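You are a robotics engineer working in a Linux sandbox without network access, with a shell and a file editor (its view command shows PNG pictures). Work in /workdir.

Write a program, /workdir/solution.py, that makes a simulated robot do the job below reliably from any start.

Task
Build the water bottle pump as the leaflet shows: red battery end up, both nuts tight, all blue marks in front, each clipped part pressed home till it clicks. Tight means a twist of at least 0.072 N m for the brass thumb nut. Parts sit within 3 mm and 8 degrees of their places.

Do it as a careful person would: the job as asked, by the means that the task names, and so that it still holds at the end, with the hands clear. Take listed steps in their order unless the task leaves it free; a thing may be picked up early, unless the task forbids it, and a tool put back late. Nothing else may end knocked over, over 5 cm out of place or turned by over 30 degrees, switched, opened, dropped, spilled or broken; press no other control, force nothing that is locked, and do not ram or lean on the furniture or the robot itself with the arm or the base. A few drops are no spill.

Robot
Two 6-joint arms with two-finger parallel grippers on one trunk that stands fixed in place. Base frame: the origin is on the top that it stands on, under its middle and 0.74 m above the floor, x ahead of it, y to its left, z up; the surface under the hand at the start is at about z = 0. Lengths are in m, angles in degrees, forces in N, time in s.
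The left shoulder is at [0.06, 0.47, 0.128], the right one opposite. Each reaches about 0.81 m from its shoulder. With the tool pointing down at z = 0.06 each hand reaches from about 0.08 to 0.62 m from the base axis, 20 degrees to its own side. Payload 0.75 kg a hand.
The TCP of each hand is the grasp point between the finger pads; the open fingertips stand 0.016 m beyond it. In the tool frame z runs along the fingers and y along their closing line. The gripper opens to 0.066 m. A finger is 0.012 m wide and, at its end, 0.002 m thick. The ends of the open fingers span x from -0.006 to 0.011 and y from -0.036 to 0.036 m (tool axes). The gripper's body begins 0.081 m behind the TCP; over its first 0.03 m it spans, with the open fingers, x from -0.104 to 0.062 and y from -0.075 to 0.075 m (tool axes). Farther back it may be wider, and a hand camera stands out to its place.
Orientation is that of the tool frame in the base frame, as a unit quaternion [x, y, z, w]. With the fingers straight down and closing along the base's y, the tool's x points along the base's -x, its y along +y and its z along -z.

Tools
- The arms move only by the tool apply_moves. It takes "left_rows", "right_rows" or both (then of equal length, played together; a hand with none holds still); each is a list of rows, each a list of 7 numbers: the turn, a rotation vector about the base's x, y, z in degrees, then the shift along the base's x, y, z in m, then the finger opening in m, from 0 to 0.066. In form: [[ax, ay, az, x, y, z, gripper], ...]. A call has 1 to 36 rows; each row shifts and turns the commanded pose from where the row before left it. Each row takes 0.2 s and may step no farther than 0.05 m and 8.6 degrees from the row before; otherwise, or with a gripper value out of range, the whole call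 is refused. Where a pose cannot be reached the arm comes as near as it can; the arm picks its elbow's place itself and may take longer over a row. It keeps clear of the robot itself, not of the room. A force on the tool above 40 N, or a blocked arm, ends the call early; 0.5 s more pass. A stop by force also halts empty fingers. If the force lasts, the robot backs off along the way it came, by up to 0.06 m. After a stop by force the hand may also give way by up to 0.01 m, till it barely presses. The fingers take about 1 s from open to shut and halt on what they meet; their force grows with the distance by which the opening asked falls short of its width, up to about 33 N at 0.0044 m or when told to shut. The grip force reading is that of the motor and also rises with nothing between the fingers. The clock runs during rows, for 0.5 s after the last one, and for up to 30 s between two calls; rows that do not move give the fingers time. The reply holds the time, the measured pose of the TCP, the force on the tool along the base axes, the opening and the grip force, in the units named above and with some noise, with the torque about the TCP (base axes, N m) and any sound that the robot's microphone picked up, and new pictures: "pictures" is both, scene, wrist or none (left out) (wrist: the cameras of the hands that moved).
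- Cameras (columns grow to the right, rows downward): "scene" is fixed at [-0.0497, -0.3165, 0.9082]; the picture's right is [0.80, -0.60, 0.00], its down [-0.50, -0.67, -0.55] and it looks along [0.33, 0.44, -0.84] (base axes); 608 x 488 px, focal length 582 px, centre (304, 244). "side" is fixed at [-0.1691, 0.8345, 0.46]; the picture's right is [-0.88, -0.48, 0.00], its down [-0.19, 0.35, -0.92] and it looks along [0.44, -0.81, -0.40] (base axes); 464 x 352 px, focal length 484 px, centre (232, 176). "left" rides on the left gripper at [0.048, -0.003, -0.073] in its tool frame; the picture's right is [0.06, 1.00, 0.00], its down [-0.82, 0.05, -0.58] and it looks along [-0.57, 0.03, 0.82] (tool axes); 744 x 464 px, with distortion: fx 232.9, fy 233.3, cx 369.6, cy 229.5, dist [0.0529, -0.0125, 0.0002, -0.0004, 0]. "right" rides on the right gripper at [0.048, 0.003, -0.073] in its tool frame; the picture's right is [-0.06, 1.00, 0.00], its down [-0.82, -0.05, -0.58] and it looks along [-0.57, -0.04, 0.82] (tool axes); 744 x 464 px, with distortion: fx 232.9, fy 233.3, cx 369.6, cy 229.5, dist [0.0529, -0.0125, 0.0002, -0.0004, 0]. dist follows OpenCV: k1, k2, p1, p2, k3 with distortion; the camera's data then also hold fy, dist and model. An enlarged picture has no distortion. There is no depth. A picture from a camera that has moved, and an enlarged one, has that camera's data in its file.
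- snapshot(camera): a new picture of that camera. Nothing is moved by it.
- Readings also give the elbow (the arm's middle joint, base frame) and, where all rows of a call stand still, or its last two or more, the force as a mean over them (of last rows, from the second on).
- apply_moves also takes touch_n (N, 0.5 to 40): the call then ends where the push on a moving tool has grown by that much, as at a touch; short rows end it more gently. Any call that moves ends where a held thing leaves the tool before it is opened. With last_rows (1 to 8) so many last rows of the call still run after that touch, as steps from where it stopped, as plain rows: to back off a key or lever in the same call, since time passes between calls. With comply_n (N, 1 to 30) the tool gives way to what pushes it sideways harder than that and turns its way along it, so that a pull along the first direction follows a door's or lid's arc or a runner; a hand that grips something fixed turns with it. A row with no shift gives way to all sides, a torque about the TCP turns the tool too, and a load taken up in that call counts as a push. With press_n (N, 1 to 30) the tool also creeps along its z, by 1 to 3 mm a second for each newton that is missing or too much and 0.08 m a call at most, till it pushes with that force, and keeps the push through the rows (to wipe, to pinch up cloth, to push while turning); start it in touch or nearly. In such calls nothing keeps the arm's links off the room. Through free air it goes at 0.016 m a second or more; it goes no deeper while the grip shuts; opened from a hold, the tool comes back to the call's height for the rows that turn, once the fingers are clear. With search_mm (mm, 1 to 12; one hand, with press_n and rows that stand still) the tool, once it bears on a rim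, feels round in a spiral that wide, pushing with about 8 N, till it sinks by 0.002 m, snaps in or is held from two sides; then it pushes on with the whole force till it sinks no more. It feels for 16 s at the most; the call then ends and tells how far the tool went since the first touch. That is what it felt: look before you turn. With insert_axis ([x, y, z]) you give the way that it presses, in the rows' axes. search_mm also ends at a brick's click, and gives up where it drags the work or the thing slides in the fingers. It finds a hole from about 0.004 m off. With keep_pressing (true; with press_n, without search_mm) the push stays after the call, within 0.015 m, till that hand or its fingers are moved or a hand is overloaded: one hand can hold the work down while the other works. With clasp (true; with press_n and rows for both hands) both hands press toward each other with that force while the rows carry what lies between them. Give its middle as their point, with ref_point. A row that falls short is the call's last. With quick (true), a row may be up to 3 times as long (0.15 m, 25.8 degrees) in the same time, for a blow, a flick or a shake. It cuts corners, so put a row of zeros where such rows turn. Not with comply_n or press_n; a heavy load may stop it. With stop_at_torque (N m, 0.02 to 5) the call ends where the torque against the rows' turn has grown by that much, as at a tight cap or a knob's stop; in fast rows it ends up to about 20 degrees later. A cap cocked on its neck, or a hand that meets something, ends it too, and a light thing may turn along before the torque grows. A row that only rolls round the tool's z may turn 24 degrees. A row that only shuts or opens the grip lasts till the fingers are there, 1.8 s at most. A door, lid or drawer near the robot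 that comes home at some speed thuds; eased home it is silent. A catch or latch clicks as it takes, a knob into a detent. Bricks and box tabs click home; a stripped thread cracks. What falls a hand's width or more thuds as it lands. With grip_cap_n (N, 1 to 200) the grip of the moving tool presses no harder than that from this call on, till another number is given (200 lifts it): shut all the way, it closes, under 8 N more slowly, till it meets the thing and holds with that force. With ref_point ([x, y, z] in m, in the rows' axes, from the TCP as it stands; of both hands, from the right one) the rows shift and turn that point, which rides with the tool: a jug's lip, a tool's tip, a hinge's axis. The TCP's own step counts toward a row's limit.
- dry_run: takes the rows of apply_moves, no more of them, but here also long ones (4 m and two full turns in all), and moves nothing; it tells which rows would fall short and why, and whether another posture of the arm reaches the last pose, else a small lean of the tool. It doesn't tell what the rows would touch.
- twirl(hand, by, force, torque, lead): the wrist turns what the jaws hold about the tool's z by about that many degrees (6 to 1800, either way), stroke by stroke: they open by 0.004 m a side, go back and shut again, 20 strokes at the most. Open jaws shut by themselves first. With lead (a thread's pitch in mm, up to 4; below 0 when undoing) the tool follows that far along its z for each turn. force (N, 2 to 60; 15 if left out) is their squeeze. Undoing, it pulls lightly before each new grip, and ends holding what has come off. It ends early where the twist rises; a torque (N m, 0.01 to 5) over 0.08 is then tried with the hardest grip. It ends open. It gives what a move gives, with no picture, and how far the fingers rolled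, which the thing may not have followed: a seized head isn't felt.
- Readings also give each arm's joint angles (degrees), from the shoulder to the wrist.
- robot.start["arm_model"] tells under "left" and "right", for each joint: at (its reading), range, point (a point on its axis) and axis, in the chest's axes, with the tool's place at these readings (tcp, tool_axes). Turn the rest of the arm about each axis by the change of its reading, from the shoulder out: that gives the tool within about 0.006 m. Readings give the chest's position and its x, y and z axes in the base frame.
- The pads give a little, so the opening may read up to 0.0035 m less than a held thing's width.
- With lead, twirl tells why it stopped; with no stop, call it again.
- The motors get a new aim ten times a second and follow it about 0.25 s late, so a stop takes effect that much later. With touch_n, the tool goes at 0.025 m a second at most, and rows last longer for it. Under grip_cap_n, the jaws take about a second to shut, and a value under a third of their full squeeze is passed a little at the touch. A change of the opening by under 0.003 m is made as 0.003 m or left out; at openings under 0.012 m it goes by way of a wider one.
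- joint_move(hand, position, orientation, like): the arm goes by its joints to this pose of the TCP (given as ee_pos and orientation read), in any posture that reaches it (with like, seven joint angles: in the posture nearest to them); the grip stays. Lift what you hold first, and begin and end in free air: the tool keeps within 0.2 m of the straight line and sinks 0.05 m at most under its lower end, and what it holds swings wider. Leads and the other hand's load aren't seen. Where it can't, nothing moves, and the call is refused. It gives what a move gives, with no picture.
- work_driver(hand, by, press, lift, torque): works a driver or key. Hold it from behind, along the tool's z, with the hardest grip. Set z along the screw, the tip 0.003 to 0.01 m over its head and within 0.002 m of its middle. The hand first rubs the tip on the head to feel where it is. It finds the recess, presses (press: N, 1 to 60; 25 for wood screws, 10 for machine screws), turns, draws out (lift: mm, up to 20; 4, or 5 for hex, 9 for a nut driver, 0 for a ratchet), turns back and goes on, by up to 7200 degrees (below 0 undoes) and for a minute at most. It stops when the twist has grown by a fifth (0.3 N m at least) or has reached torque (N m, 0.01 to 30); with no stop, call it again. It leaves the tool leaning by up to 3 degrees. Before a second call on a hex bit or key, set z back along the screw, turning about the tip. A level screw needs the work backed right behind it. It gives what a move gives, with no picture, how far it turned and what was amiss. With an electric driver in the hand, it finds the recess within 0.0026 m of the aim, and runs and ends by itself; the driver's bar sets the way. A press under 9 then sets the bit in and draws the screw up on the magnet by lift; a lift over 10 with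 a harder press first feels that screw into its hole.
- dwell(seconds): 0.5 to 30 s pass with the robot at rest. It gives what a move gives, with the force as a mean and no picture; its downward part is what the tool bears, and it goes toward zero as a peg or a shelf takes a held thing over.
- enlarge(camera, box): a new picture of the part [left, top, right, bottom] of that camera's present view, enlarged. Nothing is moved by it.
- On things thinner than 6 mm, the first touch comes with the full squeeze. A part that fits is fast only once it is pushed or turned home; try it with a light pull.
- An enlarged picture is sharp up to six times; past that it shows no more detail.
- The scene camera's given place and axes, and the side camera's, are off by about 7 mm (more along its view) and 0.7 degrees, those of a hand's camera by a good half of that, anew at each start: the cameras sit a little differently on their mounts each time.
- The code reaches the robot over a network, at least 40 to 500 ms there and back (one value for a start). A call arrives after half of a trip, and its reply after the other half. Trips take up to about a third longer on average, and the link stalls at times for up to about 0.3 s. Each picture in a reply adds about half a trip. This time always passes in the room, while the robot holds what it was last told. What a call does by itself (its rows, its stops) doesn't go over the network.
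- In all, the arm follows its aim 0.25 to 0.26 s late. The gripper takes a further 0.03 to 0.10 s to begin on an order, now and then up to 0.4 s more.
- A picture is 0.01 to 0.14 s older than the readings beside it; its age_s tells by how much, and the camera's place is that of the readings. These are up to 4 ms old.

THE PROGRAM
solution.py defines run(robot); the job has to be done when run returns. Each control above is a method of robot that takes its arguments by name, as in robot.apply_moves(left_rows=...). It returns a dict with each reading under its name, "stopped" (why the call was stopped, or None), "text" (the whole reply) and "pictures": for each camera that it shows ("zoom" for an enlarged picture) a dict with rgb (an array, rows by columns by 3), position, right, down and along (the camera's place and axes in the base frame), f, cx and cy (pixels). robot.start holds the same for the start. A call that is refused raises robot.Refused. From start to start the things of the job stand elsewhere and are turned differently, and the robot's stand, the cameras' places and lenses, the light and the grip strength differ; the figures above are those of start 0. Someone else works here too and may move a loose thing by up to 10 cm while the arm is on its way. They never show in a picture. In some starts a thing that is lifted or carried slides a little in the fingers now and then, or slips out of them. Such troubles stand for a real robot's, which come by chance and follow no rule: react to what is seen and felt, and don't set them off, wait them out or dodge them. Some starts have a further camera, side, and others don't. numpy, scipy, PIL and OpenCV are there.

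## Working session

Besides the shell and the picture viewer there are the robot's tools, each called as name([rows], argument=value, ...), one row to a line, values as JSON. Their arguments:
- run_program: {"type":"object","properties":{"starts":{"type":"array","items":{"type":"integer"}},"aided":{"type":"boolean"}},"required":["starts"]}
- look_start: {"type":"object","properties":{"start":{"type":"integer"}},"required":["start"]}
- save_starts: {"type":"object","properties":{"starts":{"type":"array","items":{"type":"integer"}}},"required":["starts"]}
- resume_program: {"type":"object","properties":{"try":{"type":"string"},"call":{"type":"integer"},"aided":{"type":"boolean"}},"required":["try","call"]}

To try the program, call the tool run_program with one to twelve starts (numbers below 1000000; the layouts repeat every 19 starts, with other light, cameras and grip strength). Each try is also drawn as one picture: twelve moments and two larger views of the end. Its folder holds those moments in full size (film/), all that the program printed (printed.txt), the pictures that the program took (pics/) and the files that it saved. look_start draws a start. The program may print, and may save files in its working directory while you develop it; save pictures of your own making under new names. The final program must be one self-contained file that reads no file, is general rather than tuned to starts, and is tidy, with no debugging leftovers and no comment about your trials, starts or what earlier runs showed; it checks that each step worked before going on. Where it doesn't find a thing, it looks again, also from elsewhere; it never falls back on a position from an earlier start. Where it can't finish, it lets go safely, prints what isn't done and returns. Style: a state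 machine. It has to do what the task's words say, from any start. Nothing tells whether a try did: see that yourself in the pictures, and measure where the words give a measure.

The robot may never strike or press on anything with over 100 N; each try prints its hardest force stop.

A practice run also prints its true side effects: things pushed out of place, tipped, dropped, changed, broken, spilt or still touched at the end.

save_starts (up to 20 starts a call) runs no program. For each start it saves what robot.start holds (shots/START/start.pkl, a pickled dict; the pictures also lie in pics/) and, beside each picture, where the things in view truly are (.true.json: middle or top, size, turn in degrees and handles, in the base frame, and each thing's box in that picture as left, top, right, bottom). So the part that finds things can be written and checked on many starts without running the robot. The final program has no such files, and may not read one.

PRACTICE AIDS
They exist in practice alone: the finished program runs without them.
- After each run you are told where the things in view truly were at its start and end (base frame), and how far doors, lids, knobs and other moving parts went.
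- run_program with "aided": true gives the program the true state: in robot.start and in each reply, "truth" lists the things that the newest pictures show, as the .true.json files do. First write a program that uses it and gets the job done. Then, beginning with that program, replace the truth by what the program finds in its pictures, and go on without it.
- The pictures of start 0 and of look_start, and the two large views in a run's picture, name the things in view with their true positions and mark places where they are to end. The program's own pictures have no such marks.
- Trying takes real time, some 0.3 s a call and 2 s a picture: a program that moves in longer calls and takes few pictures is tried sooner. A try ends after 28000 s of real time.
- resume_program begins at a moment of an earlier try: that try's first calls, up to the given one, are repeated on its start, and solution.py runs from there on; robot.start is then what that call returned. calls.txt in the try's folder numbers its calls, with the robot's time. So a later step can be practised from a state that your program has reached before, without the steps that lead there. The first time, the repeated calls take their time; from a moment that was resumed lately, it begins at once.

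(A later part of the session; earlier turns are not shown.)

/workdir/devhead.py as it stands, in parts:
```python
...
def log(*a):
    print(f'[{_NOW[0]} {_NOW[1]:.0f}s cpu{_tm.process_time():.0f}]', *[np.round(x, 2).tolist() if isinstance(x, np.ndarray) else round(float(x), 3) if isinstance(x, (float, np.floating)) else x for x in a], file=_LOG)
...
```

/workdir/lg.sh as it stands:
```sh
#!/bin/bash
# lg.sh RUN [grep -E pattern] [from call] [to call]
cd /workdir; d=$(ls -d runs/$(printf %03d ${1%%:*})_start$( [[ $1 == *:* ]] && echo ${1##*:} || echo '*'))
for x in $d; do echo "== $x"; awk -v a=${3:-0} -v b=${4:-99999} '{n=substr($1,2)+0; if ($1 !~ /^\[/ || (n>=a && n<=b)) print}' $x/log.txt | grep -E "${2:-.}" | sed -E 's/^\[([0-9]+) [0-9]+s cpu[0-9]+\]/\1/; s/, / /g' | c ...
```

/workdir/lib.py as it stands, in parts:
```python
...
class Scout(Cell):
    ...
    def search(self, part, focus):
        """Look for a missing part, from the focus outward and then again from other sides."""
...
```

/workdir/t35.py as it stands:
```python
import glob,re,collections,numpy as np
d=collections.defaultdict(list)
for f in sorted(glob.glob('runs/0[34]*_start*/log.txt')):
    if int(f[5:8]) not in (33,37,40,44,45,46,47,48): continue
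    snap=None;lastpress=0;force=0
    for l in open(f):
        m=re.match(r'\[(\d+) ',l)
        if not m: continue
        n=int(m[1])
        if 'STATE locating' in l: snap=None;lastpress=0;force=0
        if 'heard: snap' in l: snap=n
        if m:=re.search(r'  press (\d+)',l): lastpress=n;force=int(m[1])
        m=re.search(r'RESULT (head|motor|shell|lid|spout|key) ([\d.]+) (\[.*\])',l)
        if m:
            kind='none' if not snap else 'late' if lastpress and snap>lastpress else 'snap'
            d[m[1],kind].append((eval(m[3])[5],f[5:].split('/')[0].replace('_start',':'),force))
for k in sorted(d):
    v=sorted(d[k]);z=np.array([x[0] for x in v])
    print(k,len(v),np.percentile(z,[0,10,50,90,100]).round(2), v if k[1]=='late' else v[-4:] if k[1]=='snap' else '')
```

View /workdir/runs/046_start98/film.png

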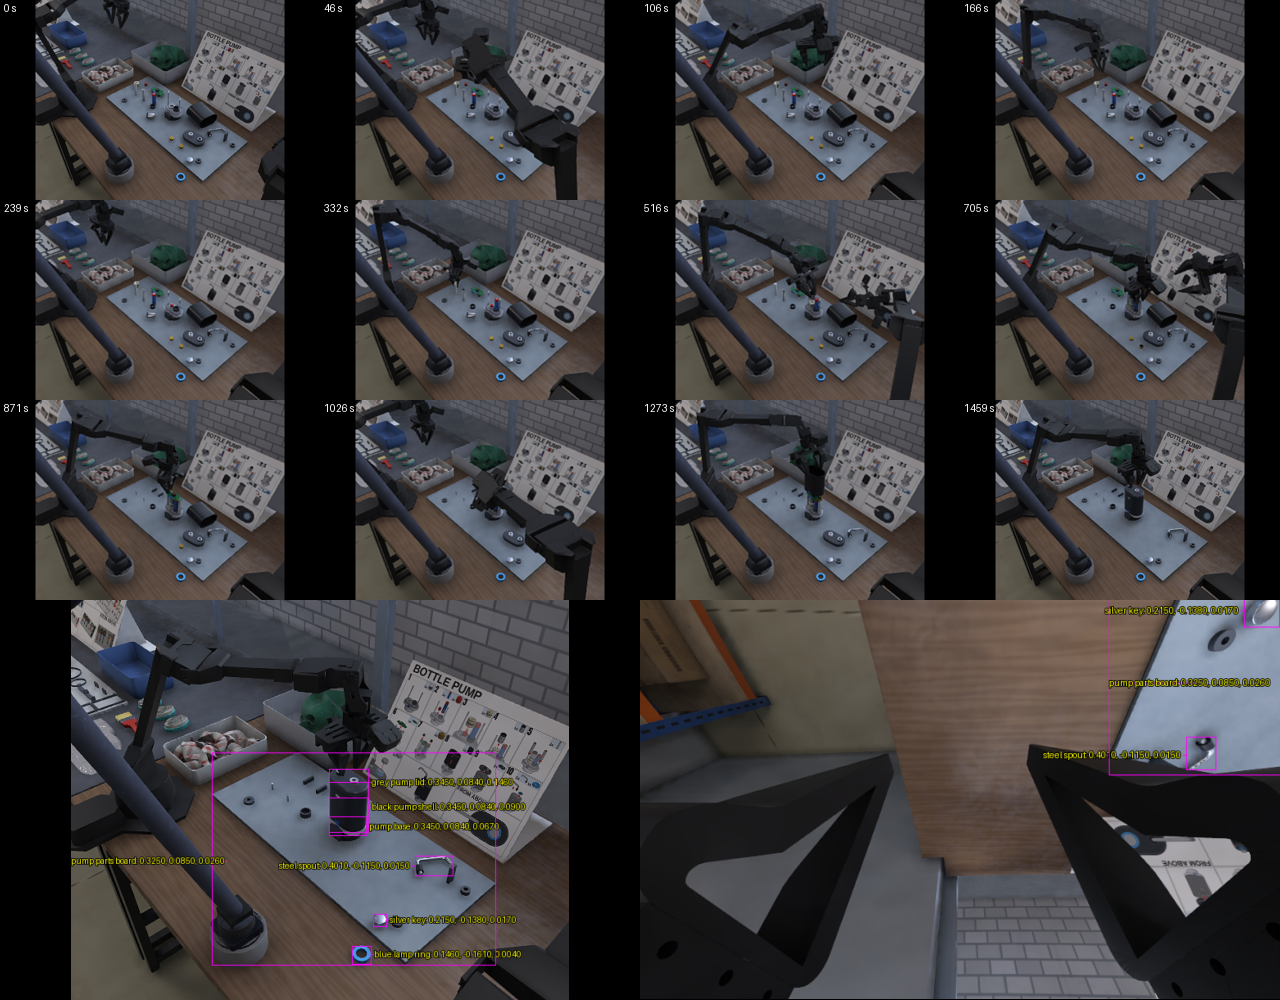

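```bash
cd /workdir; python3 t35.py; cat src/h_plan.py
```

```text
('head', 'none') 47 [-0.1   0.17  0.77  1.29  2.27] 
('head', 'snap') 13 [-0.8  -0.6  -0.26  0.15  1.16] [(0.01, '033:56', 16), (0.01, '040:57', 16), (0.19, '045:99', 16), (1.16, '033:45', 16)]
('key', 'none') 17 [-6.97 -3.72  1.26  1.56  1.77] 
('key', 'snap') 39 [-0.39 -0.18  0.09  0.41  0.95] [(0.42, '040:62', 16), (0.48, '045:78', 11), (0.92, '045:98', 6), (0.95, '040:64', 0)]
('lid', 'late') 1 [1.16 1.16 1.16 1.16 1.16] [(1.16, '045:98', 16)]
('lid', 'none') 33 [0.49 0.84 1.   1.25 1.61] 
('lid', 'snap') 19 [-0.63 -0.41 -0.15  0.07  0.59] [(-0.01, '033:45', 11), (0.04, '045:102', 16), (0.17, '037:55', 16), (0.59, '033:38', 16)]
('motor', 'late') 2 [0.03 0.08 0.3  0.52 0.58] [(0.03, '044:92', 16), (0.58, '033:50', 16)]
('motor', 'none') 7 [0.83 0.88 1.26 1.47 1.52] 
('motor', 'snap') 51 [-0.77 -0.67 -0.16  0.27  1.14] [(0.38, '044:93', 11), (0.73, '045:78', 16), (0.87, '037:75', 16), (1.14, '040:57', 16)]
('shell', 'none') 50 [0.22 0.61 0.86 0.98 1.36] 
('shell', 'snap') 2 [-0.63 -0.6  -0.48 -0.35 -0.32] [(-0.63, '045:77', 16), (-0.32, '037:73', 16)]
('spout', 'none') 1 [0.39 0.39 0.39 0.39 0.39] 
('spout', 'snap') 51 [-1.38 -1.26 -0.85 -0.65  0.35] [(-0.61, '044:97', 14), (-0.6, '040:62', 25), (-0.55, '037:82', 25), (0.35, '045:98', 25)]


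# ---------------------------------------------------------------------------
# Planning: which hand takes a part how, and where it has to be put down on the way
# ---------------------------------------------------------------------------

STANDOFF, HEADROOM = 0.032, 0.014
SPINS = np.array([turn(EZ, spin) for spin in range(0, 360, 15)])
MEETINGS = np.vstack([shift(*spot) @ attitudes(0, 20, 40, 65, 90)[k::2] @ pose(DOWN)
                      for k, spot in enumerate([(0.27, 0.03, 0.28), (0.3, 0.12, 0.31)])])
SHOVE_STEP = 0.012
HERE, SEAT = 0, 1


def tilts(tools):
    return np.arccos(np.clip(-tools[..., 2, 2], -1, 1)) / (45 * DEG)


def posture_costs(arm, tools):
    """What speaks against tool poses: their tilt, little room for the joints, and snags that the arm had there."""
    lowest = (tools[..., 2, :3] @ np.vstack(PALM).T).min(-1) + tools[..., 2, 3]
    room = np.zeros_like(lowest)
    possible = (lowest > 4 * MM) & (tilts(tools) < 1.6)
    if possible.any():
        room[possible] = arm.joints(tools[possible])[1]
    costs = 0.3 * tilts(tools) ** 2 + np.exp(-np.abs(room) / (9 * DEG))
    for snag in arm.snags:
        apart = (((tools - snag) / [0.5, 0.5, 0.5, 0.06]) ** 2).sum(-2)
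        costs += 0.6 * np.exp(-apart.sum(-1)) + 0.2 * np.exp(-apart[..., 3])
    return np.where(room > 3 * DEG, costs, np.inf)


def hands_gap(given, taken):
    """The room between a hand that holds a part and the hand that comes to take it."""
    giver = Body(hand_hulls(round(given.width / MM + 8)), given.T)
    takers = [Body(hand_hulls(round(taken.width / MM + 14)), taken.T @ shift(z=-back)) for back in (0, 0.015, 0.03)]
    return min(one.distance(apply(other.T, other.shape.points)).min()
               for taker in takers for one, other in itertools.permutations((giver, taker)))


@dataclass
class Touch:
    """A hand on a part whose pose is T, and how wide the hand opens there."""
    arm: Arm
    grasp: Grasp
    T: np.ndarray
    at_seat: bool = False
    in_air: bool = False
    opening: float = 0.0

    @property
    def tool(self):
        return self.T @ self.grasp.T


class Planner:
    """The cheapest chain of grasps from where a part is to its seat; room is only checked along promising chains.

    Costs are kept for each station (a pose of the part), pair (an arm with a grasp) and spin (a symmetry)."""

    REGRASP = 0.9

    def __init__(self, cell, part, seat):
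        self.cell, self.part, self.obstacles = cell, part, cell.obstacles([part])
        # A shell whose mark has not been seen has to be put down and looked at on the way.
        self.unsure = part.name == "shell" and not part.mark_seen
        holder = next((arm for arm in cell.arms if arm.part is part), None)
        grounded = [holder.load.T if holder else part.T, seat,
                    *self.rests([turn(EY, tilt) for tilt in part.kind.rests])]
        meetings = MEETINGS @ shift(*-part.shape.middle) if part.kind.passed and not self.unsure else ()
        self.stations = np.array([*grounded, *meetings])
        self.in_air = np.arange(len(self.stations)) >= len(grounded)
        self.spins = SPINS if part.kind.round else SHELL_TURNS[:1 + self.unsure]
        self.grasps = ([replace(holder.grasp, T=inv(holder.hold), cost=0)] if holder else []) + part.kind.grasps
        self.pairs = list(itertools.product(cell.arms, self.grasps))
        self.takers = np.flatnonzero([grasp.final for _, grasp in self.pairs])
        self.clashes = np.array([[0 if giver is not taker and taken.final and not given.final else np.inf
                                  for taker, taken in self.pairs] for giver, given in self.pairs])
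        self.costs, self.checked = self.rough_costs(np.arange(len(self.stations))), {}
        if holder:
            held = cell.arms.index(holder) * len(self.grasps)
            self.costs[HERE], self.costs[:, len(self.grasps) - held] = np.inf, np.inf
            self.costs[HERE, held, 0], self.checked[HERE, held, 0] = 0, None

    def rests(self, ways_up):
        """Poses in which the part could be put down, each of some ways up, at a few free spots."""
        frame, shape, spots = self.cell.frame, self.part.shape, []
        grid = apply(frame, level_grid((-0.21, 0.08), (-0.24, 0.25), 0.015))
        gaps = norm((grid[:, None] - self.obstacles.cells)[..., :2]).min(1)
        stretch = np.max([norm((grid - arm.chain.shoulder)[:, :2]) for arm in self.cell.arms], axis=0)
        for spot in grid[np.argsort(0.4 * stretch - np.minimum(gaps, shape.radius + 0.04)
                                    + 0.3 * np.abs(grid[:, 0] - 0.25))]:
            heights = {floor_height(frame, point) for point in ball(spot, 0.5 * shape.radius + 0.008)}
            if len(heights) == 1 and all(norm(spot - other) > 0.06 for other in spots):
                spots.append(np.r_[spot[:2], heights.pop()])
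            if len(spots) == 7:
                break
        for way_up in ways_up:
            for yaw in range(0, 1 if self.part.kind.round and way_up[2, 2] == 1 else 360, 20):
                T = turn(EZ, yaw) @ way_up @ shift(*-shape.middle)
                T = shift(z=-apply(T, shape.hull)[:, 2].min()) @ T
                yield from (shift(*spot) @ T for spot in spots)

    def laying(self, arm):
        """A touch at which the part that an arm holds comes down on a free spot, as flat as the hand can lay it."""
        shape, ways_up = self.part.shape, {}
        for T in attitudes(0, 15, 30, 45, 60) @ pose(arm.hold[:3, :3]):
            ways_up.setdefault(tuple(T[2, :3].round(2)), T)
        for T in self.rests(sorted(ways_up.values(), key=lambda T: ((shape.middle - shape.hull) @ T[2, :3]).max())):
            touch = Touch(arm, self.grasps[0], T)
            if posture_costs(arm, touch.tool[None])[0] < 1 and self.is_free(T) and self.extra_cost(touch) < 1:
                return touch
        raise Trouble(f"there is no room to lay the {self.part.name} down")

    def rough_costs(self, stations):
        """The costs at some stations before the room round the hand is checked."""
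        holds, costs, final, pinch = map(
            np.array, zip(*((grasp.T, grasp.cost, grasp.final, grasp.is_pinch) for grasp in self.grasps)))
        tools = self.stations[stations, None, None] @ self.spins @ holds[:, None]
        barred = (np.outer(stations == SEAT, ~final) | np.outer(stations == HERE, final & self.unsure)
                  | np.outer(self.in_air[stations], pinch))
        costs = np.where(barred, np.inf, costs)[..., None] + (stations == SEAT)[:, None, None] * tilts(tools) ** 2
        return np.hstack([costs + posture_costs(arm, tools) for arm in self.cell.arms])

    def extra_cost(self, touch):
        """What the lack of room round a touch adds to its cost; this also chooses its opening."""
        arm, tool, obstacles = touch.arm, touch.tool, self.obstacles
        back, up = (0.02, HEADROOM + self.part.kind.entry * MM) if touch.at_seat else (STANDOFF, STANDOFF)
        if touch.at_seat and arm.part and touch.grasp is self.grasps[0]:
            tool, up = shift(z=2.5 * MM) @ tool, up - 2.5 * MM
        way = np.array([shift(z=2 * MM) @ tool,
                        *(T for t in (0.5, 1) for T in (tool @ shift(z=-t * back), shift(z=t * up) @ tool))])
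        q, room = arm.joints(way)
        if room.min() < 2 * DEG or obstacles.forearm_gap(arm, q[0]) < 0:
            return np.inf
        best = np.inf
        for margin in np.array([3] if touch.at_seat else [7, 4.5, 2.5]) * MM:
            opening = float(np.clip(touch.grasp.width + 2 * margin, 0.013, WIDE_OPEN))
            margin = (opening - touch.grasp.width) / 2
            if 2 * np.exp(-margin / (2 * MM)) < best and obstacles.hand_gap(tool, opening, MM) > 0:
                gaps = np.array([obstacles.hand_gap(T, opening, 0.012) for T in way])
                cost = (2 * np.exp(-min(margin, gaps[0] + MM, *gaps[1:]) / (2 * MM))
                        + 0.2 * np.exp(-gaps / (5 * MM)).sum())
                if gaps.min() > 0.7 * MM and cost < best:
                    best, touch.opening = cost, opening
        return max(0, best - (0.5 if touch.at_seat else 0.15))

    def is_free(self, T):
        return self.obstacles.body_gap(Body(self.part.shape, shift(z=4 * MM) @ T), 4 * MM) > 2.5 * MM

    def check(self, station, pair, spin):
        touch = Touch(*self.pairs[pair], self.stations[station] @ self.spins[spin],
                      station == SEAT, self.in_air[station])
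        self.checked[station, pair, spin] = touch
        if station > SEAT and not self.is_free(touch.T):
            self.costs[station] = np.inf
        else:
            self.costs[station, pair, spin] += self.extra_cost(touch)

    def cheapest(self):
        """The cost of the cheapest chain, and the stations and pairs along it."""
        edges = self.costs.min(2)
        meetings = self.in_air & np.isfinite(edges[:, self.takers] + edges[SEAT, self.takers]).any(1)
        passing = ((edges + edges[SEAT])[meetings][:, None, self.takers] + self.clashes[:, self.takers]).min(2)
        to_go, steps = edges[SEAT], []
        for _ in range(3):
            offers = edges + np.where(self.in_air[:, None], edges[SEAT], to_go)
            via = edges + offers.min(1)[:, None] + self.REGRASP
            via[meetings] = edges[meetings] + passing + self.REGRASP
            via[HERE], via[SEAT] = np.inf, edges[SEAT]
            to_go = via.min(0)
            steps.insert(0, (via, offers))
        pair = (edges[HERE] + to_go).argmin()
        cost, chain = edges[HERE, pair] + to_go[pair], [(HERE, pair)]
        for via, offers in steps:
            station = via[:, pair].argmin()
            if station == SEAT:
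                break
            chain.append((station, pair))
            pair = (offers[station] + (self.clashes[pair] if self.in_air[station] else 0)).argmin()
            chain.append((station, pair))
        return cost, chain + [(SEAT, pair)]

    def plan(self):
        """The touches along the cheapest way, taking hold and letting go in turn; none if there is no way."""
        while True:
            cost, chain = self.cheapest()
            if np.isinf(cost):
                trace("plan", self.part.name, cost)
                return []
            keys = [(station, pair, self.costs[station, pair].argmin()) for station, pair in chain]
            unchecked = [key for key in keys if key not in self.checked]
            passing = tuple(pair for station, pair in chain if self.in_air[station])
            if passing and hands_gap(*(self.pairs[pair][1] for pair in passing)) < 4.5 * MM:
                self.clashes[passing] = np.inf
            elif not unchecked:
                trace("plan", self.part.name, cost, *(describe(self.checked[key]) for key in keys))
                return [self.checked[key] for key in keys]
            for key in unchecked:
                self.check(*key)

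    def taking_cost(self, T, limit):
        """The least cost, up to a limit, of taking the part from a pose."""
        self.stations[HERE] = T
        costs = self.rough_costs(np.array([HERE]))[0]
        for pair, spin in zip(*np.unravel_index(costs.argsort(None), costs.shape)):
            if costs[pair, spin] < limit:
                limit = min(limit, costs[pair, spin] + self.extra_cost(Touch(*self.pairs[pair], T @ self.spins[spin])))
        return limit

    def pusher(self, contact, move):
        """A touch behind a point of the part from which the fingertips can push that point by a move, or None."""
        start, points, way = self.part.T, apply(self.part.T, self.part.shape.points), unit(move)
        tools = shift(*contact) @ STEEP[STEEP[:, :3, 2] @ way > -0.1] @ shift(*-FINGERTIP)
        moves = np.array([shift(*mark * way) for mark in np.linspace(norm(move), -0.02, 5)])
        choices = [(cost - tool[:3, 2] @ way + 0.5 * abs(tool[:3, 1] @ way), arm, tool) for arm in self.cell.arms
                   for cost, tool in zip(posture_costs(arm, moves[:, None] @ tools).max(0), tools) if cost < 1]
        for _, arm, tool in sorted(choices, key=lambda choice: choice[0]):
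            touches = [Touch(arm, Grasp(inv(start) @ tool, 0, 0, False), move @ start) for move in moves]
            if all(self.extra_cost(touch) < 1.2 for touch in touches):
                if Body(hand_hulls(14), touches[-1].tool).distance(points).min() > 4 * MM:
                    return touches[-1]
        return None

    def pushed(self, way, aside):
        """The point of contact, its move and the part's pose, step by step, for a push `aside` of its middle."""
        T, points = self.part.T, apply(self.part.T, self.part.shape.points)
        levers = points - points.mean(0)
        lever = levers[np.argmin(levers @ way + 3 * norm(np.cross(levers, way) - aside * EZ) + (levers[:, 2] < -MM))]
        contact, inertia = points.mean(0) + lever * [1, 1, 0.75], (levers[:, :2] ** 2).mean() + norm(lever[:2]) ** 2
        berth = min(self.cell.base.distance(points).min() - 2 * MM, 0.02)
        for length in np.arange(1, 10) * SHOVE_STEP:
            spin = rot(EZ * SHOVE_STEP * np.cross(lever, way)[2] / inertia * (aside != 0))
            T = shift(*contact + length * way) @ pose(spin) @ shift(*-contact - (length - SHOVE_STEP) * way) @ T
            lever = spin @ lever
            if not self.is_free(T) or self.cell.base.distance(apply(T, self.part.shape.hull)).min() < berth:
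                return
            yield contact, length * way, T

    def shove(self):
        """The touch, the move and the new pose for pushing a low part to where it is much easier to take, or None."""
        start, shape, found = self.part.T, self.part.shape, None
        *width, height = np.ptp(apply(start, shape.hull), axis=0)
        best = self.taking_cost(start, 4) - 1.2 if height < max(width) else 0
        level = unit(max(start[:3, 1:3].T * [1, 1, 0], key=norm))
        for aside, slant, quarter in itertools.product((0, -0.45, 0.45), (0, -18, 18, -36, 36), range(4)):
            for contact, move, T in self.pushed(rot(EZ * (90 * quarter + slant) * DEG) @ level, aside * shape.radius):
                drop = np.ptp([floor_height(self.cell.frame, point)
                               for point in (self.part.middle, *ball(apply(T, shape.middle), 0.01))])
                effort = 6 * norm(move) + 0.01 * abs(slant) + 60 * drop
                if effort < best and (cost := effort + self.taking_cost(T, best - effort)) < best - 0.01:
                    if touch := self.pusher(contact, move + 5 * MM * unit(move)):
                        best, found = cost, (touch, move + 5 * MM * unit(move), T)
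        if found:
            trace("shove", self.part.name, best, found[1] / MM, twist_between(start, found[2])[2] / DEG, describe(found[0]))
        return found
```

```bash
cd /workdir; W=190 ./lg.sh 45:78 . 955 1010 | head -90
```

```text
== runs/045_start78
955   press 6 [-0.67 1.53 -0.22] [-0.9 1.5 10.1] 
956   press 11 [-0.19 2.13 -0.33] [0.4 -2.2 14.8] 
957   press 16 [-0.5 2.48 -0.46] [-2.8 2.9 15.6] 
959    > apply_moves {} None ["left joints allow a turn about the tool's z of: [130.0 -220.0]" 'heard: thud']
959 STATE checking key 
964 pump 0.684 336 [-0.06 -0.1 -0.21 0.23 0.23 0.01] [0.0 0.0 -3.07 -0.05 -0.65 0.07]
964 RESULT key 0.366 [-0.1 -1.42 0.0 -1.11 2.57 -6.97]
964 STATE clipping key 
967   approach 20.0 [-0.41 -0.72 -0.53] [0.03 -0.45 -0.8] [4.8 -6.4 1.9]
968   approach 14.0 [-1.17 -1.74 2.2] [-0.35 0.14 -0.43] [4.0 -6.6 2.0]
969   approach 9.5 [-0.31 -0.38 0.09] [-0.1 0.2 -0.19] [5.2 -7.1 2.6]
970   approach 5.0 [-0.58 -0.41 -0.71] [-0.09 0.19 -0.28] [4.2 -5.7 2.1]
971   sink 4.0 [-0.45 -0.26 -0.11] [4.2 -4.9 1.2] 
972   sink 4.0 [-0.33 0.0 -5.0] [4.4 -5.1 2.5] 
973   press 8 [-0.25 1.35 -8.28] [0.9 1.1 8.1] 
974   press 14 [-0.04 1.13 -8.26] [-0.1 -1.2 13.9] 
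975   press 20 [-0.3 1.34 -8.33] [-1.7 2.1 19.0] 
976   press 25 [-0.21 1.0 -8.34] [0.5 0.4 23.7] 
977   press 30 [-0.18 1.01 -8.41] [0.2 -1.4 29.8] 
978   press 34 [-0.3 1.24 -8.43] [-2.2 1.1 27.7] 
979 STATE checking key 
984 pump 0.724 321 [-0.03 0.04 0.81 -0.11 -0.54 0.29] [0.0 0.0 -3.28 0.18 -0.42 0.01]
984 RESULT key 0.162 [-1.84 -1.44 -0.01 2.54 -0.02 -2.48]
989 pump 0.641 351 [-0.08 0.17 -0.6 1.11 -0.06 -0.12] [0.0 0.0 -2.47 0.07 -0.96 0.29]
989 RESULT key 0.123 [0.9 1.61 0.0 1.56 -0.13 -2.18]
989 STATE locating key 
993 inspect key 0.248 [0.25 0.0 0.0] [5.55 -1.65 3.09] [0.27 0.16 0.95]
997 identify key 0.47 1 0.929 [271.26 -9.71 19.54]
997 identified key
997 TROUBLE the key was not where it was expected
997 STATE recovering key 
998    > dwell {'seconds': 0.5} None []
999    > dwell {'seconds': 0.5} None []
999 STATE locating key 
1004 inspect key 0.724 [0.56 0.56 0.72] [-3.57 -2.94 0.07] [-1.0 -0.04 -0.05]
1004 STATE taking key 
1004 plan key 2.854 r(26,-2 t18@30 x@39 p110 c0.0 o7.0) r(25,-6 t20@-60 x@-60 p110 c0.0 o7.0) r(26,-7 t50@120 x@-60 p40 c0.0 o7.0) r(24,-1 t40@120 x@120 p40 c0.0 o7.0) l(24,-0 t0@0 x@-15 p0 
1006   approach 24.0 [-0.06 0.26 1.52] [0.46 -0.37 -0.08] [-2.3 -5.6 -0.9]
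1007 last look key 0.49 102 [-0.02 0.02 -0.02 -0.14 0.04 0.1]
1008   approach 15.0 [1.34 0.59 -0.44] [0.49 -0.43 -0.26] [-1.3 -5.6 0.1]
1009   approach 9.0 [-0.46 -0.41 -0.95] [1.1 -0.49 -0.39] [-0.3 1.2 1.9]
1010   approach 4.0 [-1.02 0.8 -0.23] [0.43 -0.35 -0.24] [-2.4 -5.7 0.9]
```

```bash
cd /workdir; W=190 ./lg.sh 45:78 . 925 955 | head -90; sed -n 1,127p src/c_tkinds.py | grep -n -i -B1 -A3 key; grep -n -i -A3 'KEY' src/c_parts.py
```

```text
== runs/045_start78
925   approach 72.0 [-1.7 0.2 -0.28] [-0.39 -0.09 -0.79] [0.8 -0.4 2.9]
926   approach 56.0 [-1.71 -0.83 4.15] [-0.09 0.12 -0.82] [0.9 -2.3 1.9]
927   approach 40.0 [-1.83 0.39 -0.65] [0.33 0.12 -0.95] [-1.2 9.0 -1.9]
928   approach 24.0 [-1.95 -0.17 -0.36] [0.49 0.16 -1.02] [-1.7 7.2 0.2]
929 last look key 0.387 148 [0.09 0.06 0.0 -1.15 -0.64 0.27]
930   approach 15.0 [-0.68 -0.67 -0.37] [0.41 0.1 -1.06] [-1.3 7.7 0.7]
931   approach 9.0 [-0.78 0.04 -0.3] [-0.22 0.03 -1.19] [0.1 -3.0 0.9]
932   approach 4.0 [-0.46 -0.77 -0.15] [0.25 0.09 -1.14] [-2.1 8.3 -0.8]
933   approach 0.0 [-0.41 0.44 -0.75] [-0.06 0.06 -1.23] [1.1 -4.0 1.7]
934 gripped 21.9 23.5 32.5
936 hold key [1.0 0.97 0.86] 0.527 87 [0.19 0.07 -0.02 0.34 -0.0 -0.29] 21.9
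936 STATE carrying key 
936 plan key 0.272 held l(34,6 t15@-93 x@86 p15 c0 o3.0)
938   approach 17.5 [-1.14 -1.31 1.26] [0.13 0.09 0.12] [3.3 -3.8 1.4]
943 gauge key [1.0 0.96 0.85] 0.542 203 [0.94 -0.57 -0.17 0.06 0.07 -1.04] 21.9
943 pump 0.76 396 [0.06 0.03 0.65 -0.23 -0.2 0.07] [0.0 0.0 -3.72 0.18 -0.45 0.41]
944   approach 14.5 [1.23 1.42 -0.95] [-0.2 0.21 -0.31] [5.2 -4.9 1.1]
945   approach 11.5 [1.63 1.0 -0.23] [-0.27 0.14 -0.25] [3.7 -4.5 0.6]
946   approach 8.5 [1.22 0.36 1.39] [-0.38 0.07 -0.19] [3.4 -3.8 1.3]
947   approach 14.5 [0.0 1.44 -2.55] [0.12 0.37 -0.09] [0.4 -1.4 -1.2]
948   approach 11.5 [0.43 0.86 0.58] [-0.05 0.22 -0.08] [4.2 -3.3 1.2]
949   approach 8.5 [0.45 -0.65 1.92] [-0.32 -0.02 -0.17] [3.4 -4.1 1.4]
950   sink 4.0 [0.31 -0.18 7.71] [4.4 -4.0 1.3] 
951   sink 4.071 [0.41 -0.74 4.75] [4.0 -3.6 1.3] 
952   sink 4.443 [0.2 -0.85 1.86] [3.4 -3.3 4.9] 
953   sink 4.0 [-0.09 -0.94 1.76] [4.4 -4.0 6.7] 
954   sink 6.5 [0.5 -3.32 2.11] [1.4 -1.8 11.1] 
954 sunk key 0 2.113
954 STATE releasing key 
955   press 6 [-0.67 1.53 -0.22] [-0.9 1.5 10.1] 
104-    ring=Kind(RING, "sky", (0, 25, 90), (0,), 8.3, grasps((0, 0, 5), 32, (3, 1.8), UPRIGHT)),
105:    key=Kind(KEY, None, (0, 30, 90, 180), (0, 90), 5.5,
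106-             grasps((0, 0, 10), 23.5, (2.5, 1.5), UPRIGHT) + asides((10,), 23.5, (3,)), pushes(14, 13)))
107-
108-# The leaflet's steps: each part and its seat in the base's frame.
--
110-         ("spacer", -34, 39.95), ("circuit", 0, 107.4), ("nut", 34, 109), ("nut", -34, 109), ("shell", 0, 33.95),
111:         ("lid", 0, 122.45), ("spout", 26, 140.7), ("ring", -16, 140.45), ("key", -16, 143.25)]
112-
113-
114-@dataclass(eq=False)
23:KEY = Shape(filled([(2.9, 0), (2.9, 5.5)], "steel"), filled([(11.75, 5.5), (11.75, 13.2), (11.2, 14)], "steel"))
24-SHELL = Shape(tube(26, 28.5, 0, 94.4, "gloss gloss gloss dark", half=OVAL, step=2))
25-SHELL_MARK = np.array([(-28.7, y, z) for y in range(-5, 6, 2) for z in (3, 5.5, 8)]) * MM
26-SHELL_TURNS = (shift(*SHELL.middle) @ np.array([np.eye(4), *(turn(axis, 180) for axis in np.eye(3))])
```

```bash
cd /workdir; python3 - <<'E'
import glob,re
for f in sorted(glob.glob('runs/0[34]*_start*/log.txt')):
    if int(f[5:8]) not in (37,40,44,45): continue
    L=open(f).read().split('\n')
    out=[];on=False;held=''
    for l in L:
        if 'plan key' in l and 'held' in l: held=l.split('held')[1][:28]
        if 'gauge key' in l and not on: on=True;out.append(held)
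        if on:
            if m:=re.search(r'  sink [\d.]+ \[([^\]]*)\]',l):
                v=eval(m[1]); 
                if v[2]<4: out.append('s(%.1f %.1f %.1f)'%v)
            if m:=re.search(r'  press (\d+) \[([^\]]*)\].*?(snap)?$',l): out.append('p%s(%.1f %.1f %.1f)'%(m[1],*eval(m[2]))+('*' if m[3] else ''))
            if m:=re.search(r'RESULT key ([\d.]+) (\[.*\])',l): out.append('R %s z%.1f'%(m[1],eval(m[2])[5])); break
    print(f[5:].split('/')[0].replace('_start',':'),' '.join(out)[:230])
E
```

```text
037:51  l(34,8 t14@-106 x@-108 p14  s(0.2 -0.1 1.2) s(0.1 -0.7 1.1) s(0.7 -2.1 0.7) p6(-0.9 2.0 -0.6)* R 0.642 z0.1
037:52  l(34,8 t13@-105 x@-106 p13  s(-0.3 0.6 1.7) s(0.5 -0.7 0.8) s(0.4 -1.5 0.8) p6(-0.2 1.1 -0.1) p11(-0.2 1.9 -0.2) p16(0.0 2.1 -0.3) R 0.711 z1.3
037:53 
037:55  r(34,1 t14@90 x@87 p14 c0 o s(-0.2 -0.2 3.4) s(-0.2 -0.1 1.4) s(-0.2 0.2 1.3) s(-0.1 0.7 1.1) p6(-0.2 -0.9 -1.3)* R 0.63 z0.4
037:61  r(36,1 t12@88 x@89 p12 c0 o s(-0.0 0.2 2.4) s(0.3 0.6 1.7) s(-0.0 0.4 1.6) p6(0.0 -0.9 -0.3) p11(-0.1 -1.2 -1.2)* R 0.622 z0.0
037:65  l(34,8 t16@-90 x@89 p16 c0  s(-1.1 -1.1 3.7) s(-0.5 -2.0 3.8) s(0.2 -1.2 3.7) s(0.4 -1.4 3.7) s(0.2 -1.3 3.8) s(0.4 -1.9 3.8) s(0.7 -2.7 3.9) s(-0.1 -1.0 3.8) s(0.0 -1.6 3.8) s(-0.1 -2.4 3.8) s(-0.1 -2.1 3.7) s(0.3 -2.8 4.0) s(0.
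037:66 
037:68  r(36,7 t29@28 x@29 p29 c0 o s(0.4 -0.3 3.6) s(0.3 0.1 2.1) s(0.0 0.5 1.2) s(0.3 1.3 1.2) p6(0.8 -1.1 -1.5)* R 0.611 z-0.2
037:69  r(35,1 t14@33 x@29 p14 c0 o s(-0.4 0.0 1.5) s(-0.0 0.6 1.7) s(0.7 1.4 1.5) p6(-1.0 0.0 -0.3) p11(-0.7 -0.7 -1.3)* R 0.682 z0.2
037:73  l(34,6 t17@-102 x@74 p17 c0 s(-0.3 -0.9 3.0) s(-0.2 -1.3 3.0) s(-0.1 -1.8 3.1) s(-0.2 -0.8 2.9) s(0.0 -1.8 3.2) s(0.1 -2.1 3.2) s(-0.4 -0.3 3.1) s(-0.5 -0.9 3.2) s(-0.1 -1.9 3.2) s(0.5 -0.5 3.6) s(1.0 -1.6 3.0) s(1.0 -2.2 3.0) s(
037:75  r(34,2 t15@30 x@29 p15 c0 o s(0.4 0.3 2.1) s(0.5 0.8 2.1) s(0.8 0.6 2.0) p6(-0.8 -0.2 -0.6) p11(-1.1 -0.2 -0.9) p16(-1.9 -0.8 -1.0)* R 0.59 z0.3
037:82  r(35,3 t13@87 x@87 p13 c0 o s(0.4 -0.3 3.0) s(0.9 0.3 1.6) s(0.6 0.0 1.5) s(0.6 0.0 1.4) p6(0.1 -1.0 -0.1) p11(0.3 -1.5 -0.3) p16(-0.3 -1.2 -1.2)* R 0.606 z0.0
040:57  r(34,6 t29@28 x@28 p29 c0 o s(0.8 0.5 1.8) s(0.9 0.3 1.7) s(0.9 0.3 1.6) p6(-1.5 -1.2 -0.8)* R 0.594 z0.1
040:58 
040:59  l(33,7 t13@-2 x@-2 p13 c0 o s(0.3 -0.2 0.9) s(0.9 -0.6 0.7) s(1.1 -1.2 0.4) p6(-0.3 0.1 -0.1) p11(-1.1 0.9 -1.0)* R 0.728 z0.1
040:62  r(35,5 t30@28 x@28 p30 c0 o s(-0.2 0.5 1.5) s(0.3 0.8 1.5) s(0.2 0.7 1.4) p6(-0.8 -1.7 -0.2) p11(-2.0 -1.5 -0.5) p16(-1.4 -1.7 -1.5)* R 0.612 z0.4
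040:64  l(33,7 t16@-1 x@-2 p16 c0 o s(0.8 -0.9 2.6) s(1.2 -1.2 2.6) s(1.2 -1.3 2.5) p6(-1.0 0.5 -0.1) p11(-1.3 0.3 -0.3) p16(-1.8 0.4 -0.3) R 0.215 z-5.6
040:67  r(33,9 t30@31 x@31 p30 c0 o s(0.4 -0.2 2.1) s(1.0 0.5 1.1) s(1.3 0.8 1.1) p6(-1.1 -1.4 -0.2) p11(-1.3 -1.2 -0.9)* R 0.533 z-0.3
040:70  l(32,6 t2@-51 x@120 p2 c0 o s(0.2 -0.1 1.5) s(0.1 -0.0 1.4) s(0.6 -0.7 1.1) p6(-0.3 0.4 -0.1) p11(-1.2 0.4 -1.2)* R 0.7 z0.1
040:72  r(35,6 t30@30 x@30 p30 c0 o s(-0.2 0.1 1.8) s(0.5 0.5 1.7) s(0.8 0.9 1.7) p6(-0.7 -0.4 -0.4) p11(-1.0 -0.8 -0.7) p16(-1.2 -1.4 -0.7) R 0.536 z1.0
040:74 
040:79  l(36,6 t16@-105 x@74 p16 c0 s(0.1 -0.6 2.3) s(0.7 -1.8 1.6) s(0.5 -3.2 1.6) p6(0.0 1.8 -0.4) p11(0.1 2.7 -0.5) p16(0.0 2.9 -0.6) R 0.726 z1.3
040:80  r(33,1 t13@88 x@88 p13 c0 o s(-0.2 -0.3 1.4) s(-0.0 -0.1 1.2) s(0.1 0.3 1.1) p6(0.4 -0.8 -0.4) p11(-0.7 -2.8 -1.4)* R 0.703 z0.3
040:85  r(34,2 t14@29 x@29 p14 c0 o s(0.0 -0.2 3.6) s(0.2 0.4 1.7) s(0.3 0.2 1.5) s(0.8 0.6 1.4) p6(-0.6 -0.9 -0.1) p11(-0.3 -0.7 -1.2)* R 0.559 z0.0
044:86  r(35,6 t34@27 x@27 p34 c0 o s(0.1 0.4 2.3) s(1.0 0.3 1.5) s(1.5 0.7 1.3) p6(-0.6 0.2 -0.4) p11(-1.0 -0.4 -1.0)* R 0.493 z-0.2
044:87  r(32,5 t31@27 x@27 p31 c0 o s(0.6 0.4 1.8) s(0.5 1.2 1.6) s(0.6 1.6 1.4) p6(0.2 -1.4 -1.4)* R 0.526 z-0.1
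044:88  r(37,3 t15@58 x@-122 p15 c0 s(-0.1 -0.0 1.1) s(0.3 0.6 1.1) s(1.1 0.8 1.2) p6(-1.0 -1.4 -0.2) p11(-1.0 -1.0 -1.3)* R 0.619 z0.2
044:89  l(35,7 t18@13 x@12 p18 c0 o s(0.3 -0.8 2.6) s(0.5 -0.8 2.5) s(0.8 -1.2 2.5) p6(-0.5 0.1 -0.1) p11(-1.0 0.1 -0.3) p16(-1.4 0.2 -0.5) R 0.505 z1.5
044:90  l(34,8 t14@-102 x@-105 p14  s(-0.2 0.7 3.5) s(0.4 -0.3 0.7) s(0.9 -1.9 0.7) s(0.1 -1.7 -0.4) R 0.64 z0.1
044:91  r(34,7 t30@88 x@88 p30 c0 o s(0.8 -0.6 3.8) s(0.0 0.5 0.9) s(0.3 0.3 0.8) s(0.8 0.8 0.8) p6(-0.6 -0.4 -0.3) p11(-0.8 -1.8 -0.7)* R 0.623 z0.1
044:92  l(34,7 t18@-2 x@-3 p18 c0 o s(0.8 -0.5 1.8) s(1.1 -1.0 1.6) s(1.3 -0.4 0.7) R 0.646 z0.1
044:93  r(34,1 t13@88 x@91 p13 c0 o s(-0.1 -0.2 1.4) s(-0.1 0.2 1.4) s(0.3 1.1 0.8) p6(0.2 -1.3 -0.2)* R 0.647 z0.2
044:94  r(35,2 t13@86 x@88 p13 c0 o s(0.9 1.1 2.7) s(1.1 1.4 2.6) s(1.0 1.3 2.5) p6(0.3 -1.5 -0.5) p11(0.5 -0.1 -1.1)* R 0.588 z-0.0
044:95  r(36,5 t30@27 x@27 p30 c0 o s(-0.6 0.3 2.9) s(0.1 0.6 1.1) s(0.2 0.6 1.0) s(0.7 0.8 0.7) p6(-0.5 -0.3 -0.2) p11(-1.0 -0.8 -0.4)* R 0.652 z0.1
044:96  r(33,7 t32@28 x@28 p32 c0 o s(0.3 -0.0 2.3) s(1.3 0.8 2.4) s(1.3 1.1 2.4) p6(-1.4 -0.8 -0.5) p11(-1.2 -1.5 -1.4)* R 0.601 z0.1
044:97  l(35,7 t15@-105 x@-108 p15  s(-0.1 0.1 4.0) s(-0.1 -0.1 1.4) s(-0.1 -0.7 1.4) s(-0.2 -1.7 1.6) p6(0.1 1.1 -0.2) p11(0.1 1.4 -0.2) p16(0.1 1.5 -0.2) R 0.592 z0.8
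045:100  r(35,7 t31@26 x@27 p31 c0 o s(0.3 0.4 1.4) s(0.8 0.7 1.2) s(0.7 0.7 1.1) p6(-0.3 -0.1 -0.5) p11(-0.8 -0.6 -0.9)* R 0.569 z-0.0
045:101  r(35,2 t13@88 x@89 p13 c0 o s(0.6 0.3 1.2) s(0.6 0.5 1.0) s(0.4 0.4 1.0) p6(-0.3 -0.7 0.2) p11(0.1 -1.3 -0.8)* R 0.626 z-0.3
045:102  l(33,7 t15@-76 x@102 p15 c0 s(0.5 -0.6 2.8) s(0.8 -1.5 0.9) s(0.8 -1.6 0.8) s(1.7 -2.8 0.6) p6(-0.1 0.2 -0.1) p11(-1.5 1.1 -1.1)* R 0.53 z0.2
045:103  l(35,7 t16@-77 x@103 p16 c0 s(0.4 -1.3 1.5) s(0.5 -1.6 1.1) s(1.1 -2.6 0.7) p6(-0.7 1.3 -0.3)* R 0.615 z-0.0
045:104  r(34,2 t14@30 x@28 p14 c0 o s(0.7 0.1 1.6) s(0.8 -0.1 1.5) s(1.3 0.1 1.4) p6(-0.3 0.3 -0.1) p11(-1.2 -0.6 -1.2)* R 0.454 z-0.4
045:71  l(33,8 t13@-101 x@-102 p13  s(0.0 -0.8 3.3) s(0.1 -1.2 3.3) s(0.1 -1.7 3.2) p6(0.1 0.3 -0.1) p11(0.4 0.6 -0.1) p16(0.3 0.9 -0.2) R 0.62 z1.3
045:76  r(34,7 t33@29 x@29 p33 c0 o s(0.3 0.2 2.2) s(0.5 0.5 2.1) s(0.9 0.6 2.1) p6(-1.5 -1.1 -0.1) p11(-1.4 -0.7 -0.3) p16(-1.4 -0.9 -0.4) R 0.376 z1.8
045:77  r(34,8 t31@90 x@90 p31 c0 o s(-0.2 0.7 1.3) s(-0.2 1.7 1.5) s(-0.2 1.8 1.4) p6(-0.2 -0.8 -0.6) p11(-0.2 -1.3 -0.7) p16(-0.3 -1.3 -0.7) R 0.543 z1.2
045:78  l(34,6 t15@-93 x@86 p15 c0  s(0.2 -0.8 1.9) s(-0.1 -0.9 1.8) s(0.5 -3.3 2.1) p6(-0.7 1.5 -0.2) p11(-0.2 2.1 -0.3) p16(-0.5 2.5 -0.5) R 0.366 z-7.0
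045:81  r(33,7 t30@30 x@30 p30 c0 o s(0.6 -0.1 3.0) s(1.1 0.4 2.1) s(1.2 0.6 2.0) p6(-0.6 0.3 -0.6) p11(-0.1 -0.6 -1.6)* R 0.594 z0.1
045:98  l(36,7 t18@-77 x@102 p18 c0 s(0.7 -0.8 1.7) s(1.9 -2.1 1.8) s(1.6 -2.0 1.2) p6(-0.6 0.4 -0.6)* R 0.65 z0.9
045:99  r(35,3 t13@87 x@88 p13 c0 o s(-0.1 0.1 1.8) s(-0.0 0.1 1.7) s(0.0 0.6 1.6) p6(0.2 -0.4 -0.2) p11(0.3 -0.6 -1.4)* R 0.496 z0.2
```

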